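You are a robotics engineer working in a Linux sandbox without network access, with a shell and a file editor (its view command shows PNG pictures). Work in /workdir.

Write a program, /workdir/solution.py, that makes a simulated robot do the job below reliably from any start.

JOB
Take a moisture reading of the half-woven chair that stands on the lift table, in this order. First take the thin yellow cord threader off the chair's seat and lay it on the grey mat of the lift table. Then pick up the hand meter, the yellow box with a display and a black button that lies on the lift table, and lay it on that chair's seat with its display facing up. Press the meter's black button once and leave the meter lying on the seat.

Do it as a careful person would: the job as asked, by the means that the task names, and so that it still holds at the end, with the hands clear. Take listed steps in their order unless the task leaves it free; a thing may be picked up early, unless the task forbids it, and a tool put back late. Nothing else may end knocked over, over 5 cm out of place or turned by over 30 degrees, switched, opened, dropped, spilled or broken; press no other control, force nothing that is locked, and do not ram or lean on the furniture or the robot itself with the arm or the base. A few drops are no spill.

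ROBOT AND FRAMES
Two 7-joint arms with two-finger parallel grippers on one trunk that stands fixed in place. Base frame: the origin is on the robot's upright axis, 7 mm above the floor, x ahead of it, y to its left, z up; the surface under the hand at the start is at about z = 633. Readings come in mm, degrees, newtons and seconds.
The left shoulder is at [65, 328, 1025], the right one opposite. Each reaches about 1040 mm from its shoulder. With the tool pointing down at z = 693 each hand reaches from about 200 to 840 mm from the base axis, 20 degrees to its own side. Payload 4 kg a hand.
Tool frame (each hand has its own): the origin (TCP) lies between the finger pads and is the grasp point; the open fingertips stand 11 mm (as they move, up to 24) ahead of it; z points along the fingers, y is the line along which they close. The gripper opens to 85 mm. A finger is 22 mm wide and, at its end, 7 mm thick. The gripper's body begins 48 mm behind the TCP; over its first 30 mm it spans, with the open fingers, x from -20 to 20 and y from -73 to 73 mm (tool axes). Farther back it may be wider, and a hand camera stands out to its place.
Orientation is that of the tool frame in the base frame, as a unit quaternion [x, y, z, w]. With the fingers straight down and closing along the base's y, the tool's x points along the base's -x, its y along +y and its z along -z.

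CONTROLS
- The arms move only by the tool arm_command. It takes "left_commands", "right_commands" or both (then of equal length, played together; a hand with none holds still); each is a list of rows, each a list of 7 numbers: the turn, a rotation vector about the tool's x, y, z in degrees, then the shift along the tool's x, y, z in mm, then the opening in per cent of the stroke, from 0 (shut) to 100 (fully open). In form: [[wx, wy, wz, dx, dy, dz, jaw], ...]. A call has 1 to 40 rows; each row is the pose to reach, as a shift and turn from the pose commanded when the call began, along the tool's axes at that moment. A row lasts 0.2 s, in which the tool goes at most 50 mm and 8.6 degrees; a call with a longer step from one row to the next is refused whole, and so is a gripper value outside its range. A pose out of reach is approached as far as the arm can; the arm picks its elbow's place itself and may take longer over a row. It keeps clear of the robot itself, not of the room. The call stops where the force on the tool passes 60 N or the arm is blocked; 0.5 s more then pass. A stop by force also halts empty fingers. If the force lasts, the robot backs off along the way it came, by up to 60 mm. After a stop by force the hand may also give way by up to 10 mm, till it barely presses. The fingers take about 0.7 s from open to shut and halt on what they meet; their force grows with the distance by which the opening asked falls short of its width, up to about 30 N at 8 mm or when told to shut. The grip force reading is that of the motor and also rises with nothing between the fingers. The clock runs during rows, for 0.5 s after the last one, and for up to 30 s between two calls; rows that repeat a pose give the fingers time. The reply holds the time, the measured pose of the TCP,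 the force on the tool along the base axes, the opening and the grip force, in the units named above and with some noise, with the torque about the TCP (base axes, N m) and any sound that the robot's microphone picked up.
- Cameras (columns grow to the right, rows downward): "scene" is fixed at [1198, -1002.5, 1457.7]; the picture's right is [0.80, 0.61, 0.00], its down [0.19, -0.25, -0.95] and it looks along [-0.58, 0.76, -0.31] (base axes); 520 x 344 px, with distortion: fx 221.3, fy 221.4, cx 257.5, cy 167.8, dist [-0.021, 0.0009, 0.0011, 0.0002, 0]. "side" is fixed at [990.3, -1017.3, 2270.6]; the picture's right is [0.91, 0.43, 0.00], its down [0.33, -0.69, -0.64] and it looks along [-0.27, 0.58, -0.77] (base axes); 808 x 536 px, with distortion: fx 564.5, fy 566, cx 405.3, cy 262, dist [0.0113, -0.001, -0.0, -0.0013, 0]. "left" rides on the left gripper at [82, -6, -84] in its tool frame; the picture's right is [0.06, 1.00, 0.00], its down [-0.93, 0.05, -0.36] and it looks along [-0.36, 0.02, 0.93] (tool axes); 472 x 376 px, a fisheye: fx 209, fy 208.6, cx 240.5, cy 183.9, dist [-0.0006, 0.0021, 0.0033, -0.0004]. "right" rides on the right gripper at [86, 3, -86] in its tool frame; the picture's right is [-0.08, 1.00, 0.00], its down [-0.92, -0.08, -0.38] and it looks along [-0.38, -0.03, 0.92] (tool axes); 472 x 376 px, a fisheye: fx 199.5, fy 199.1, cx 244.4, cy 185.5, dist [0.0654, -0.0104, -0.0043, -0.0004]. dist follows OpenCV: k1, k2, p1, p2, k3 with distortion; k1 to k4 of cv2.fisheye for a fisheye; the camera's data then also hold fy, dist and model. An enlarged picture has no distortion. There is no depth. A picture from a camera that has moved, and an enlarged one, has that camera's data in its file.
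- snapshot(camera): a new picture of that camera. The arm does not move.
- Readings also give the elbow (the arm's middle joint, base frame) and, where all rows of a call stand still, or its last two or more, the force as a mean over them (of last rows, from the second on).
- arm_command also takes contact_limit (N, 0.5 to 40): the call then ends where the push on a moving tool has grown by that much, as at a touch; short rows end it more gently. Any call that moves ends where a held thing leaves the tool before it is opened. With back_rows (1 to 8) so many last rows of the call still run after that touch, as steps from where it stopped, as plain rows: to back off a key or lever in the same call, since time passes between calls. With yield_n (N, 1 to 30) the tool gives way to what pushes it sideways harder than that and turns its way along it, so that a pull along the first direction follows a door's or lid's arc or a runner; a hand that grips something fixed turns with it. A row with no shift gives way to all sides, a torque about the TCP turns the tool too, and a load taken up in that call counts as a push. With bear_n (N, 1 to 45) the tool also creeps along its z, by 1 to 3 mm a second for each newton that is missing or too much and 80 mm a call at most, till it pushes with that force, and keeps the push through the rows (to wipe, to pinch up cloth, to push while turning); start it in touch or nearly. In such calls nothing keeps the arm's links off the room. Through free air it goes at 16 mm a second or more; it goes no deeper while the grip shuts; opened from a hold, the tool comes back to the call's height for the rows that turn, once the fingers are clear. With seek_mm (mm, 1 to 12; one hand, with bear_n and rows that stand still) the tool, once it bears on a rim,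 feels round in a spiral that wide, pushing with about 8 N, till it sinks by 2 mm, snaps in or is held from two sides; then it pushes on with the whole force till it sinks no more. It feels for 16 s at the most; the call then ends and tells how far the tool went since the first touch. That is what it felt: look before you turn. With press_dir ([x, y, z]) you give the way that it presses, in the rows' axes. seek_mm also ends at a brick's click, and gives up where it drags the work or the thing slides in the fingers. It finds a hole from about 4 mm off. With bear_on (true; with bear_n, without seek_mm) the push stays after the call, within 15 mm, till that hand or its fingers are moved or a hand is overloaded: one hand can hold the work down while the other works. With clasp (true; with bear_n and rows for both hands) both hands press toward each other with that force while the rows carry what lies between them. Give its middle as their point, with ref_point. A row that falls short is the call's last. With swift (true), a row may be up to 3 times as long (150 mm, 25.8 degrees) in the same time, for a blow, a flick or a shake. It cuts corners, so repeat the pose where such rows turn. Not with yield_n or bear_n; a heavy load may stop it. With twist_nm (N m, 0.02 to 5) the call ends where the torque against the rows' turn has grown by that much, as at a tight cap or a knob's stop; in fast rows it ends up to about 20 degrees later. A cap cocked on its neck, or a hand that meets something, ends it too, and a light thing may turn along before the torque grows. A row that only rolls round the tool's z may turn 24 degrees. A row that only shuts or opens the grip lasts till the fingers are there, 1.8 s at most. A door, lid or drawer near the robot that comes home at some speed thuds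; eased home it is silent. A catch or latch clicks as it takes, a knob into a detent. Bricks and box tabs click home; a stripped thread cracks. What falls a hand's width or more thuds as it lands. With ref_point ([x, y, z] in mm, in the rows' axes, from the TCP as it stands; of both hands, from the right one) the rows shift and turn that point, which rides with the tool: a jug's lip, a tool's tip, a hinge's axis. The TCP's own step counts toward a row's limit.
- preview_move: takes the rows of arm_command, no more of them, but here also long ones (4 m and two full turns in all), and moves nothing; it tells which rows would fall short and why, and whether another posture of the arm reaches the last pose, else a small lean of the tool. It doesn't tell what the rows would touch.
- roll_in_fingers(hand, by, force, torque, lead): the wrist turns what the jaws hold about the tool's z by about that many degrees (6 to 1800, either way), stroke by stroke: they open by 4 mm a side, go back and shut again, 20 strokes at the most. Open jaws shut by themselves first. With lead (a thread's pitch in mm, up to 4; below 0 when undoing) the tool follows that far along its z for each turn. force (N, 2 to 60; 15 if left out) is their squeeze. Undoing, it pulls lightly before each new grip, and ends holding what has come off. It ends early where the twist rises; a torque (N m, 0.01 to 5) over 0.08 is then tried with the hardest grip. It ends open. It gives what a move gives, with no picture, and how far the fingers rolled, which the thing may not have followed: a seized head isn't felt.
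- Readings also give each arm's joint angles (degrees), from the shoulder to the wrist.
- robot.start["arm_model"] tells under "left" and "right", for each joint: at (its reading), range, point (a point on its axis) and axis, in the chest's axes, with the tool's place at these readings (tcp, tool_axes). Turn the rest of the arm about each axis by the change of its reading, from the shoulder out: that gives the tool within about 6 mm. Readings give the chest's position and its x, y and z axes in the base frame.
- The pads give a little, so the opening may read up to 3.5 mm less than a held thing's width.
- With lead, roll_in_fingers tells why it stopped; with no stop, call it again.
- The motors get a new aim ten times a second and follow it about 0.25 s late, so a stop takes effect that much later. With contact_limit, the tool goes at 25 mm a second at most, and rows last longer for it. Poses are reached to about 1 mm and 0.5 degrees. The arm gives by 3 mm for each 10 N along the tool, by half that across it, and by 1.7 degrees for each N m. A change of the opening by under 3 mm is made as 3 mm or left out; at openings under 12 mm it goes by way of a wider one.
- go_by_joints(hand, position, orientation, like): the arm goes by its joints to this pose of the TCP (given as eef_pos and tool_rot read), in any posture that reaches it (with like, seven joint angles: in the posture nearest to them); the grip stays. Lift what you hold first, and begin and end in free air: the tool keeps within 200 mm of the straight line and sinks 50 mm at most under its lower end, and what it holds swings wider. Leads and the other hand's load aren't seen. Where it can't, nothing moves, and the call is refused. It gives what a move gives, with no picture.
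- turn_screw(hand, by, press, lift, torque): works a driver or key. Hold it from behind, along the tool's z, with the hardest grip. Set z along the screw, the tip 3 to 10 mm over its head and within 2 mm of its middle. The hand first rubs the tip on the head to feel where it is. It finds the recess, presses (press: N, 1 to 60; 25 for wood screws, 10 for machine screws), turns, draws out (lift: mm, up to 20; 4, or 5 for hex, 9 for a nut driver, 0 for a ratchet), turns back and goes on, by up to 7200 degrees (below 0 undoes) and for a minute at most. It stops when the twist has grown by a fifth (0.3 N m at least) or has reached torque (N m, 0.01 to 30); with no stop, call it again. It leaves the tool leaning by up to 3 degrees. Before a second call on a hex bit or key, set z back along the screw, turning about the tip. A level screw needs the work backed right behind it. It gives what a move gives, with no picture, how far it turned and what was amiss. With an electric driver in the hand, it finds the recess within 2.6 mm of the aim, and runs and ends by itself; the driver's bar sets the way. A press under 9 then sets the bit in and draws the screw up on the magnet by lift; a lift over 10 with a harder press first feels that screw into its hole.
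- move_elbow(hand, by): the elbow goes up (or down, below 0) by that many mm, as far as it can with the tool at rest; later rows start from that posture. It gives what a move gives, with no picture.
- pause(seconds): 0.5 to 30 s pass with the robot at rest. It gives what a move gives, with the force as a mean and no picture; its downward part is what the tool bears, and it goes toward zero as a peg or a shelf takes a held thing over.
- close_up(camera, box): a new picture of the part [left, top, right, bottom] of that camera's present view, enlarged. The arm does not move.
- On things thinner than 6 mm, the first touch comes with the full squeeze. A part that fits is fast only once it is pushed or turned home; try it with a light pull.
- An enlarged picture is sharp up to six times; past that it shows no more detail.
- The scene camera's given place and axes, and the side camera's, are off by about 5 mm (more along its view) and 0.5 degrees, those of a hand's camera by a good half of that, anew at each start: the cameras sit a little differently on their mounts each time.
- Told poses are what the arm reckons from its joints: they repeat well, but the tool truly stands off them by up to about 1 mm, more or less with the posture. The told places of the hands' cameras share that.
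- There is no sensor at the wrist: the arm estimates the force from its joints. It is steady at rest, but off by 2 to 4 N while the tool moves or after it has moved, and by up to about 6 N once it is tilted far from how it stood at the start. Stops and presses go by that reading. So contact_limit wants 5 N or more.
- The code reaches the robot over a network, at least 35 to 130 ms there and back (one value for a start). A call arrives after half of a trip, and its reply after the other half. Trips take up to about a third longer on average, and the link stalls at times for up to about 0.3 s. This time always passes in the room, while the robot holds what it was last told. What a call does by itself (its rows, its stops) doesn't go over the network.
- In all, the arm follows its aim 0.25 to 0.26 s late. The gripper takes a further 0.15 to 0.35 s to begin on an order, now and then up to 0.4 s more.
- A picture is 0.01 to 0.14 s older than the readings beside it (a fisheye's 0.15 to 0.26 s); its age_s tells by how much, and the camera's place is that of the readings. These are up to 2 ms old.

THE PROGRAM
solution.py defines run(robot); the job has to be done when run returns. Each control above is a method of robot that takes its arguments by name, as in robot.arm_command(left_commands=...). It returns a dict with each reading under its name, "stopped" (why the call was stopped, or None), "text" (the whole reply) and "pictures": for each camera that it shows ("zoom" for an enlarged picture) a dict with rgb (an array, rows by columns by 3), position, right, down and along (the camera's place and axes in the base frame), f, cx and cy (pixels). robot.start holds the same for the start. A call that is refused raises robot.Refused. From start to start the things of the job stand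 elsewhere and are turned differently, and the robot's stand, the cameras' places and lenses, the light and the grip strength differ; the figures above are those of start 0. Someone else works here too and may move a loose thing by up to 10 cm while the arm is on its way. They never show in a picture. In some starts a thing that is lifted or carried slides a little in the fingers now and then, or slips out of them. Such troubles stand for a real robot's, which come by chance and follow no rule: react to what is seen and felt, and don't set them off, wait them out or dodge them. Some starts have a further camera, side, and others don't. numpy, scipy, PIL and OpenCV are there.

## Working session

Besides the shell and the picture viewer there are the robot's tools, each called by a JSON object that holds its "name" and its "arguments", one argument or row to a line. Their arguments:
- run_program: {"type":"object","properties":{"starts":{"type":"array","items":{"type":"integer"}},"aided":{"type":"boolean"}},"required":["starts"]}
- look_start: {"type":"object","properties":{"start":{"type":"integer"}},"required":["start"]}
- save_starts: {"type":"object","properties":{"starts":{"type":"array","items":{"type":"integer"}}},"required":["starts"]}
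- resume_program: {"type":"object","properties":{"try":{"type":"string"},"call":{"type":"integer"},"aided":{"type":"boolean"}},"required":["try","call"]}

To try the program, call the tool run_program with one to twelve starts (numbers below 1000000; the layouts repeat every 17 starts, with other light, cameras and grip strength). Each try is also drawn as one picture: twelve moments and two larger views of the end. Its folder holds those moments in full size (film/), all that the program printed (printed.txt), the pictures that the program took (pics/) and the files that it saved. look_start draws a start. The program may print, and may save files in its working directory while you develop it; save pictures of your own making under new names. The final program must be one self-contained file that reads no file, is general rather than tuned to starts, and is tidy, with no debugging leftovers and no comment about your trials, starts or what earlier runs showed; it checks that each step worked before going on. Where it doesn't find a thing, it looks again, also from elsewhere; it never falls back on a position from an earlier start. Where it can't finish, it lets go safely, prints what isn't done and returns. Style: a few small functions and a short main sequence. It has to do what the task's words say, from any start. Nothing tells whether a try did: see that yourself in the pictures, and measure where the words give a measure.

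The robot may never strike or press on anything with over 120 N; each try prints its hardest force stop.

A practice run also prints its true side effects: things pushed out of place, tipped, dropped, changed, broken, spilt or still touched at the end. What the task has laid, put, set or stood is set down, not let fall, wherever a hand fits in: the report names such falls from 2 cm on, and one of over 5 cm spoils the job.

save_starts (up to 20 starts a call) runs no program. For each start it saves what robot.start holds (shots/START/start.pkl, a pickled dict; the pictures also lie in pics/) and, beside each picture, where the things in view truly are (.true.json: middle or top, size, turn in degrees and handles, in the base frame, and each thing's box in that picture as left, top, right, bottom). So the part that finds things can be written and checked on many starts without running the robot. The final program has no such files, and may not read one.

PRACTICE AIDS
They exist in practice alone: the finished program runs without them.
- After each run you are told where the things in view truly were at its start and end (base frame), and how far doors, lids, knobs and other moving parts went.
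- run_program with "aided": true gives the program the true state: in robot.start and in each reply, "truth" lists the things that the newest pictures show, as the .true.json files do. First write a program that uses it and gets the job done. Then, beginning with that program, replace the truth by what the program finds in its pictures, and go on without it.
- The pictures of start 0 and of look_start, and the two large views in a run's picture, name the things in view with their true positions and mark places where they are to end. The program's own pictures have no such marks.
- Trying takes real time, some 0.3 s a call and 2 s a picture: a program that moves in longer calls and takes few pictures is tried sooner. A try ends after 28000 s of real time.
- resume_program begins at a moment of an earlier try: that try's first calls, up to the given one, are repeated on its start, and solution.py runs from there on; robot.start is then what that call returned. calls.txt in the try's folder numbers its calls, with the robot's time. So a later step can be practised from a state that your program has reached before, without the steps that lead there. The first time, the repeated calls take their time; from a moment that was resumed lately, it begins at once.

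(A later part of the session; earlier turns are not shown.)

```bash
cd /workdir; cat runs/048_start28568/log.txt | cut -c1-190; grep -m1 -A14 "^12[0-9] t=.*arm_c.*gap=78" runs/046_start27544/log.txt | cut -c1-150 | tail -3
```

```text
1 t=184.5 cpu=0.0 pause p=[391.1 145.  118.4] z=[-50. -29. -82.] gap=54.0 F=[-0.7  0.6  0.8] q=[105 -89  97  86  54  71  76]  
2 t=186.0 cpu=0.0 arm_c p=[391.1 145.  118.4] z=[-49. -29. -82.] gap=77.9 F=[-0.7  0.5  0.3] q=[105 -89  97  86  54  72  76]  
   fit meter view [322.9 106.6  25.   30. ] 1.00 [77] err [-19.3 -11.7  -0.1 178.5]
   fit meter zoom [ 323.9  107.5   25.  -149.9] 1.04 [84] err [-18.4 -10.8  -0.1  -1.4]
5 t=189.4 cpu=0.7 go_by p=[363.8 138.6 122.2] z=[-26. -41. -88.] gap=77.9 F=[-2.   0.3 -0.7] q=[120 -80 108  75  47  80  43] 1.0 
6 t=191.6 cpu=0.0 go_by p=[351.3 145.6 140.4] z=[ -4. -48. -88.] gap=77.9 F=[-0.7 -0.6  0.7] q=[134 -74 123  60  37  90  15] 1.0 
7 t=194.0 cpu=0.0 go_by p=[318.  158.1 189.5] z=[ 10. -45. -89.] gap=77.9 F=[-1.4  0.2  0.5] q=[147 -70 133  47  32 100 -18] 2.0 
   fit meter zoom [329.8 110.9  22.8  30.1] 1.02 [63 58 45] err [-12.5  -7.3  -2.3 178.6]
10 t=196.6 cpu=0.8 go_by p=[309.6 149.2 166.2] z=[  2. -33. -94.] gap=77.9 F=[-0.4  0.8  0.6] q=[142 -65 133  64  32  82 -30] 3.0 
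11 t=198.0 cpu=0.0 go_by p=[309.2 150.8 159.3] z=[ -5. -15. -99.] gap=77.9 F=[-1.   0.   1.1] q=[136 -62 125  80  43  68 -36] 2.0 
12 t=199.4 cpu=0.0 go_by p=[306.1 138.2 126.5] z=[   0.    0. -100.] gap=77.9 F=[-1.   0.5 -0.3] q=[138 -60 129  91  54  57 -39] 0.0 
   fit meter zoom [ 330.4  106.8   25.  -151.3] 1.01 [54] err [-11.9 -11.4  -0.1  -2.8]
15 t=201.2 cpu=0.1 arm_c p=[311.7 137.3  67.7] z=[   0.    0. -100.] gap=77.9 F=[0.3 0.2 1.1] q=[139 -65 133  92  59  51 -42]  
16 t=204.5 cpu=0.0 arm_c p=[312.3 138.1  41.4] z=[  -1.   -1. -100.] gap=77.9 F=[ 0.1 -0.5  0.8] q=[140 -68 134  91  61  49 -42]  
17 t=210.4 cpu=0.0 arm_c p=[334.9  99.7  67.4] z=[   0.    1. -100.] gap=77.9 F=[-0.6  0.3  1. ] q=[138 -62 134 102  63  46 -48]  
   true meter [355.8  92.2  25.1] in hand [-17.1  14.1  42.3]
18 t=211.8 cpu=0.0 arm_c p=[306.  139.1 126. ] z=[  -0.   -1. -100.] gap=77.9 F=[-1.2  1.1  1. ] q=[138 -61 127  91  55  58 -39]  
chair [ 674.  -112.2  634.9] -131.5 ([673.0, -115.0], 635.0, -131.0)
136 t=308.9 cpu=0.0 arm_c p=[292.5 138.7  79.8] z=[-16.   8. -98.] gap=78.5 F=[-0.1 -0.3  0.1] q=[ 146  -54  156   95   25   28 -158]  
   true meter [319.9 138.2  25.3] in hand [ 34.5 -11.2  49. ]
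137 t=310.2 cpu=0.0 arm_c p=[256.2 155.9 135.2] z=[-16.   7. -98.] gap=78.5 F=[0.5 0.4 1.2] q=[ 149  -51  154   87   23   39 -158]  
```

```bash
cd /workdir/dev; ls; cat parts/a_head.py parts/b_see.py
```

```text
brief.sh
build.sh
chair1.py
common.py
data.py
ed.py
ends.py
fake.py
final_v5.py
fitmodel.py
kin0.py
mkresume.sh
mkset.py
mont.py
motion0.py
overlay.py
parts
parts_v1
parts_v2
parts_v3
parts_v4
parts_v5
parts_v6
probe2.py
probe_tail.py
res33.npy
resume_tail.py
sol.py
stage.py
stage2.py
stage3.py
stage4.py
t1.py
t10.py
t11.py
t12.py
t13.py
t14.py
t15.py
t16.py
t17.py
t18.py
t19.py
t2.py
t20.py
t21.py
t22.py
t23.py
t24.py
t25.py
t26.py
t3.py
t30.py
t31.py
t32.py
t33.py
t34.py
t35.py
t36.py
t37.py
t4.py
t40.py
t41.py
t42.py
t43.py
t5.py
t6.py
t7.py
t8.py
t9.py
"""Takes a moisture reading of the half-woven chair on the lift table.

Places are in mm in the chair's frame, which is found anew by the cameras: the origin lies
on the mat under the chair, x points to the table's end with the tools, y to the backrest
and z up. Poses are 4 x 4 matrices; most functions also take whole stacks of them.
"""
from collections import namedtuple
from contextlib import contextmanager, suppress
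from itertools import chain

import cv2
import numpy as np
from numpy.linalg import inv, norm
from scipy.spatial.transform import Rotation

RNG = np.random.default_rng(0)


def both_sides(rods):
    return np.vstack([rods, np.multiply(rods, [-1, 1, 1, -1, 1, 1, 1])])


# Rods are (one end, other end, radius); balls are (middle, radius).
BARE_WOOD = both_sides([
    (225, -194, 30, 226, -194, 350, 16), (178, 132, 30, 178, 132, 400, 15.5),  # legs
    (180, 144, 520, 184, 186, 730, 15), (221, -170, 301, 181, 105, 300, 8.5),  # post, rung
    (200, -172, 160, 25, -31, 158, 10.5), (150, 108, 160, 25, 11, 159, 10.5),  # cross
    (5, -194, 421, 55, -194, 421, 12), (5, 131, 428, 55, 131, 428, 13),  # seat rails
    (206, -62, 437, 192, 45, 437, 12), (160, 180, 712, 10, 200, 716, 36),  # side rail, crest
    (160, 153, 547, 85, 165, 547, 12), (75, 166, 547, 10, 169, 547, 12)])  # back rail
FURNITURE = np.vstack([both_sides([
    (226, -194, 0, 226, -194, 428, 25), (178, 132, 0, 178, 132, 460, 18),
    (178, 132, 460, 186, 195, 770, 20), (224, -190, 300, 180, 130, 300, 16),
    (226, -194, 160, -178, 132, 160, 13), (220, -190, 434, 182, 130, 434, 20),
    (226, -194, 421, 0, -194, 421, 19), (178, 131, 428, 0, 131, 428, 19),
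    (160, -175, 410, 140, 110, 410, 30), (100, -175, 410, 90, 110, 410, 30),
    (30, -175, 410, 30, 110, 410, 30), (178, 150, 547, 0, 170, 547, 14),
    (182, 165, 600, 0, 180, 600, 14), (182, 172, 650, 0, 188, 650, 14),
    (185, 180, 700, 0, 196, 700, 14), (185, 188, 740, 0, 205, 760, 16)]),
    (437, -78, 15, 235, -121, 299, 3),  # tie cord
    (235, 255, 15, 390, 245, 15, 22), (235, 330, 20, 400, 320, 20, 28),  # stapler
    (920, -150, 190, 920, -900, 190, 80)])  # workbench
TRUNK = np.array([(110, -420, 712, 110, 420, 712, 42), (0, -420, 690, 0, 420, 690, 70),
                  (-50, 0, 700, -50, 0, 1600, 45), (0, -50, 1580, 0, 50, 1580, 90)])
HAND = np.array([(0, 45, -62, 27), (0, -45, -62, 27), (0, 0, -110, 41), (0, 0, -160, 39),
                 (0, 0, -210, 40), (0, 0, -260, 48), (84, 0, -98, 21), (-32, 0, -100, 24),
                 (55, 26, -153, 24), (55, -26, -153, 24)])
FINGERS = np.array([(0, 45, -12, 25), (0, -45, -12, 25), (0, 0, 5, 22)])

# A level is (height, lowest x and y, highest x and y).
SEAT = (440, (-250, -220), (250, 170))
TABLE = (0, (-60, -255), (455, 350))
MAT = (0, (130, -230), (400, 235))
MAT_FRONT = (0, (190, -205), (380, 25))
WOVEN_BAND = (110, -11, 438.6)
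# A lookout is (place to look at, distance).
LOOKOUTS = np.array([(20, 20, 440, 300), (300, 0, 0, 540), (-100, 0, 440, 300),
                     (330, 170, 0, 320), (300, -130, 0, 320), (130, -20, 0, 330)])

# A thing's x runs along it and its y is gripped. Patches make up its look from above:
# (x, z, half length, half width, half height, weight), negative for a spot in the yellow.
Thing = namedtuple('Thing', 'name width height opening closing tint areas patches balls')
THREADER = Thing('cord threader', 22, 14, 62, 0, 0.4, (200, 2800),
                 np.array([(0, 0, 20, 11, 3, 1), (50, 0, 30, 2.5, 0, 1)]),  # handle, shank
                 np.array([(0, 0, 0, 20), (30, 0, 0, 12), (70, 0, 0, 12)]))
METER = Thing('meter', 50, 26, 78, 44, 0.4, (1200, 14000),
              np.array([(0, 0, 59, 24.5, 8, 3), (30, 13, 11, 19, 0, -1),  # box, display
                        (-10.5, 18, 8, 8, 4, -1)]),  # button
              np.array([(-38, 0, 0, 28), (0, 0, 0, 28), (42, 0, 0, 28)]))
METER_ON_SIDE = METER._replace(height=50, tint=0.8, patches=np.array([(0, 0, 59, 12.5, 21, 1)]))
BUTTON = (-10.5, 0, 23)


class Trouble(Exception):
    """A step did not work."""


# ---------------------------------------------------------------- geometry

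def unit(vectors):
    return vectors / (norm(vectors, axis=-1, keepdims=True) + 1e-9)


def heading(vectors):
    return np.degrees(np.arctan2(vectors[..., 1], vectors[..., 0]))


def grid(*ranges):
    return np.stack(np.meshgrid(*ranges), -1).reshape(-1, len(ranges)).astype(float)


def shift(x=0, y=0, z=0):
    at = np.stack(np.broadcast_arrays(x, y, z), -1)
    pose = np.tile(np.eye(4), at.shape[:-1] + (1, 1))
    pose[..., :3, 3] = at
    return pose


def above(poses, height=28):
    return shift(z=height) @ poses


def turn(axis, degrees):
    i, j = {'x': (1, 2), 'y': (2, 0), 'z': (0, 1)}[axis]
    pose, angle = shift(np.zeros_like(degrees)), np.radians(degrees)
    pose[..., i, i] = pose[..., j, j] = np.cos(angle)
    pose[..., j, i], pose[..., i, j] = np.sin(angle), -np.sin(angle)
    return pose


def posed(values):
    """The pose of x, y, z, yaw and, where given, pitch and roll."""
    pose = shift(*values.T[:3])
    for axis, degrees in zip('zyx', values.T[3:]):
        pose = pose @ turn(axis, degrees)
    return pose


def rotated(pose, vectors):
    return vectors @ np.swapaxes(pose[..., :3, :3], -1, -2)


def moved(pose, points):
    return rotated(pose, np.atleast_2d(points)) + pose[..., None, :3, 3]


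def rod_distance(points, rods):
    flat, rods = np.float32(points).reshape(-1, 3), np.float32(rods)
    end, span = rods[:, :3], rods[:, 3:6] - rods[:, :3]
    along, length = flat @ span.T - (end * span).sum(1), (span ** 2).sum(1)
    share = np.clip(along / length, 0, 1)
    square = ((flat ** 2).sum(1)[:, None] - 2 * flat @ end.T + (end ** 2).sum(1)
              + share * (share * length - 2 * along))
    return (np.sqrt(np.abs(square)) - rods[:, 6]).min(1).reshape(points.shape[:-1])


def depth_inside(level, points):
    return np.minimum(points[..., :2] - level[1], level[2] - points[..., :2]).min(-1)


def improve(score, pool, spread, rounds, keep=12, brood=120):
    """Breeds the best rows of the pool, ever more finely; gives the best and its score."""
    marks = score(pool)
    for scale in np.geomspace(1, 0.06, rounds):
        best = np.argsort(-marks)[:keep]
        pool, marks = pool[best], marks[best]
        a, b, c = pool[RNG.integers(len(pool), size=(3, brood))]
        young = a + (b - c) * RNG.random((brood, 1)) + RNG.normal(size=a.shape) * spread * scale
        pool, marks = np.vstack([pool, young]), np.r_[marks, score(young)]
    return pool[marks.argmax()], marks.max()


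# ---------------------------------------------------------------- pictures

def camera_pose(picture):
    axes = [picture[key] for key in ('right', 'down', 'along', 'position')]
    return np.vstack([np.transpose(axes), (0, 0, 0, 1)])


def in_frame(picture, frame=np.eye(4)):
    return dict(picture, pose=inv(frame) @ camera_pose(picture))


def project(picture, points):
    pose = picture['pose']
    x, y, z = np.moveaxis((points - pose[:3, 3]) @ pose[:3, :3], -1, 0)
    off_axis = np.hypot(x, y) + 1e-9
    if picture.get('model') == 'fisheye':
        radius, terms = np.arctan2(off_axis, np.maximum(z, 0)), picture['dist']
    else:
        radius, terms = off_axis / np.maximum(z, 1e-3), picture.get('dist', ())[:2]
    scale = radius * np.polyval([*terms[::-1], 1], np.minimum(radius, 1.8) ** 2) / off_axis
    return np.stack([picture['cx'] + picture['f'] * x * scale,
                     picture['cy'] + picture.get('fy', picture['f']) * y * scale], -1)


def sample(image, pixels):
    return cv2.remap(image, np.float32(pixels), None, cv2.INTER_LINEAR)


def cells(level, size):
    """The places of a level's cells, laid out like the pixels of a picture."""
    height, low, high = level
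    x, y = np.meshgrid(*(np.arange(a, b, size) for a, b in zip(low, high)))
    return np.dstack([x, y, np.full(x.shape, height + 6.0)])


def edge_map(picture, blur_mm):
    """For each pixel: the direction of an edge (its angle doubled) and a warm tint."""
    light = cv2.GaussianBlur(np.log(np.float32(picture['rgb']) + 15), (0, 0), 0.8)
    dx, dy = cv2.Sobel(light, -1, 1, 0) / 8, cv2.Sobel(light, -1, 0, 1) / 8
    xx, yy, xy = (dx * dx).sum(2), (dy * dy).sum(2), (dx * dy).sum(2)
    warm = np.clip(4 * (light[..., 0] - light[..., 2]), 0, 1)
    layers = np.dstack([(yy - xx) / (xx + yy + 0.01), -2 * xy / (xx + yy + 0.01), warm])
    distance = 600 if picture.get('model') == 'fisheye' else 1300
    return cv2.GaussianBlur(layers, (0, 0), max(0.5, blur_mm * picture['f'] / distance))


def chair_scorer(pictures, blur_mm):
    """Rates rows of x, y, z, yaw (base frame) by the edges along the chair's bare wood."""
    spans = BARE_WOOD[:, 3:6] - BARE_WOOD[:, :3]
    counts = 2 + np.int32(norm(spans, axis=1) / (15 + 3 * blur_mm))
    dots = np.vstack([np.linspace(rod[:3], rod[3:6], n) for rod, n in zip(BARE_WOOD, counts)])
    ways, radii = np.repeat(unit(spans), counts, 0), np.repeat(BARE_WOOD[:, 6:], counts, 0)
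    maps = [(in_frame(picture), edge_map(picture, blur_mm)) for picture in pictures]

    def match(picture, edges, chairs):
        points, along = moved(chairs, dots), rotated(chairs, ways)
        across = unit(np.cross(points - picture['position'], along)) * radii
        middle = project(picture, points)
        side, ahead = (project(picture, points + way) - middle for way in (across, along))
        angle = 2 * np.arctan2(ahead[..., 1], ahead[..., 0])
        seen = sample(edges, middle + side) + sample(edges, middle - side)
        aligned = seen[..., 0] * np.cos(angle) + seen[..., 1] * np.sin(angle)
        return (aligned * (0.3 + sample(edges, middle)[..., 2])).mean(1)

    return lambda pool: np.concatenate([
        np.mean([match(*pair, posed(part)) for pair in maps], 0)
        for part in np.array_split(pool, len(pool) // 1000 + 1)])


def find_chair(pictures):
    """Searches all the space before the robot; gives x, y, z, yaw and how well they fit."""
    pool = grid(range(300, 1150, 40), range(-800, 801, 40), [640], range(0, 360, 12))
    for blur_mm, keep, brood in ((20, 800, 12), (10, 200, 20), (6, 40, 40)):
        best = pool[np.argsort(-chair_scorer(pictures, blur_mm)(pool))[:keep]]
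        scatter = RNG.normal(size=(keep * brood, 4)) * blur_mm * [0.7, 0.7, 0.4, 0.2]
        pool = np.vstack([best, np.repeat(best, brood, 0) + scatter])
    return improve(chair_scorer(pictures, 3), pool, [5, 5, 5, 1], 10)


def refit_chair(pictures, guess):
    for blur_mm in (6, 2):
        spread = np.multiply(blur_mm, [1.3, 1.3, 1.3, 0.2])
        guess, _ = improve(chair_scorer(pictures, blur_mm), guess[None], spread, 14)
    return guess


def yellow_map(picture, thing, place):
    """For each pixel: how surely it shows a yellow thing; what is washed out may be one."""
    def square(mm):
        pixels = int(mm * picture['f'] / norm(picture['pose'][:3, 3] - place))
        return np.ones((pixels | 1, pixels | 1))

    rgb = cv2.GaussianBlur(np.float32(picture['rgb']), (0, 0), 0.7)
    lime = np.log(rgb + 15) @ np.float32([-1.4, 2.4, -1])
    lime -= np.median(lime)
    share = lime / np.maximum(thing.tint, cv2.dilate(lime, square(26)))
    broad = cv2.morphologyEx(rgb[..., 1], cv2.MORPH_OPEN, square(8))
    glare = np.clip(6 * (broad / max(200, broad.max()) - 0.74), 0, 0.7)
    return np.clip(4 * share - 1.2, glare, 1)


def contrasts(picture, yellow, thing, pool):
    """For rows of x, y, z, yaw and size: how much yellower each patch is than its border."""
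    poses, patches = posed(pool[:, :4]), thing.patches[:, None] * pool[:, 4, None, None, None]
    eye = moved(inv(poses), picture['pose'][:3, 3])[:, None]
    outline = patches[..., 2:4] + patches[..., 4:5] * np.abs(eye[..., :2] / eye[..., 2:])
    depth = np.linspace(0, 1, 160)[:, None]
    sides, quarters = np.abs(depth * 98.27 % 1 - [0, 1]), np.tile(grid((-1, 1), (-1, 1)), (40, 1))

    def share(halves):
        on_rims = np.minimum(halves, halves.sum(-1, keepdims=True) * sides) * quarters
        x, y = np.moveaxis(on_rims, -1, 0)
        dots = np.stack(np.broadcast_arrays(patches[..., 0] + x, y, patches[..., 1]), -1)
        pixels = project(picture, moved(poses, dots.reshape(len(pool), -1, 3)))
        return sample(yellow, pixels).reshape(x.shape).mean(2)

    return share(outline * depth ** 0.3) - share(outline + 7 * depth)


def fit_thing(picture, thing, pool):
    """Improves rows of x, y, z, yaw and size; gives the best and how plain its patches are."""
    yellow, weights = yellow_map(picture, thing, pool[:, :3].mean(0)), thing.patches[:, 5]

    def score(rows):
        odd_size = np.maximum(0, np.abs(rows[:, 4] - 1) - 0.1)
        return contrasts(picture, yellow, thing, rows) @ unit(weights) - 3 * odd_size

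    best, _ = improve(score, pool, [4, 4, 0, 5, 0.03], 12)
    return best, contrasts(picture, yellow, thing, best[None])[0] * np.sign(weights)


def guesses(picture, thing, level):
    """Rows of x, y, z, yaw and size that lay the thing over the yellow blobs of a level."""
    places = cells(level, 2)
    yellow = sample(yellow_map(picture, thing, places.mean((0, 1))), project(picture, places))
    _, blobs = cv2.connectedComponents(np.uint8(yellow > 0.71))
    pool = np.empty((0, 5))
    for label, area in enumerate(4 * np.bincount(blobs.ravel())):
        if thing.areas[0] < area < thing.areas[1]:
            here, there = RNG.choice(places[blobs == label], (2, 1000))
            middles = here.mean(0) + (here - here.mean(0)) * RNG.random((1000, 1))
            middles[:, 2] = level[0] + thing.height / 2
            pool = np.vstack([pool, np.c_[middles, heading(there - here), np.ones(1000)]])
    return RNG.permutation(pool)[:8000]


def clutter_map(picture):
    """Gives a function that tells for places on the mat how much lies on and near them."""
    rgb = sample(np.float32(picture['rgb']), project(picture, cells(MAT, 1)))
    rgb = cv2.morphologyEx(cv2.GaussianBlur(rgb, (0, 0), 1), cv2.MORPH_CLOSE, np.ones((9, 9)))
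    light = np.log(rgb + 10)
    grey = light.mean(2)
    tint = light - grey[..., None]
    contrast = grey - cv2.medianBlur(np.uint8(45 * grey), 81) / 45
    coloured = norm(tint - np.median(tint, (0, 1)), axis=2) > 0.15
    odd = np.uint8(coloured | (contrast > 0.23) | (contrast < -0.35))
    _, blobs = cv2.connectedComponents(cv2.dilate(odd, np.ones((5, 5))))
    taken = (blobs > 0) & (np.bincount(blobs.ravel())[blobs] > 400)
    clutter = cv2.GaussianBlur(np.float32(taken), (0, 0), 4.5)
    return lambda points: sample(clutter, points[..., :2] - MAT[1])
```

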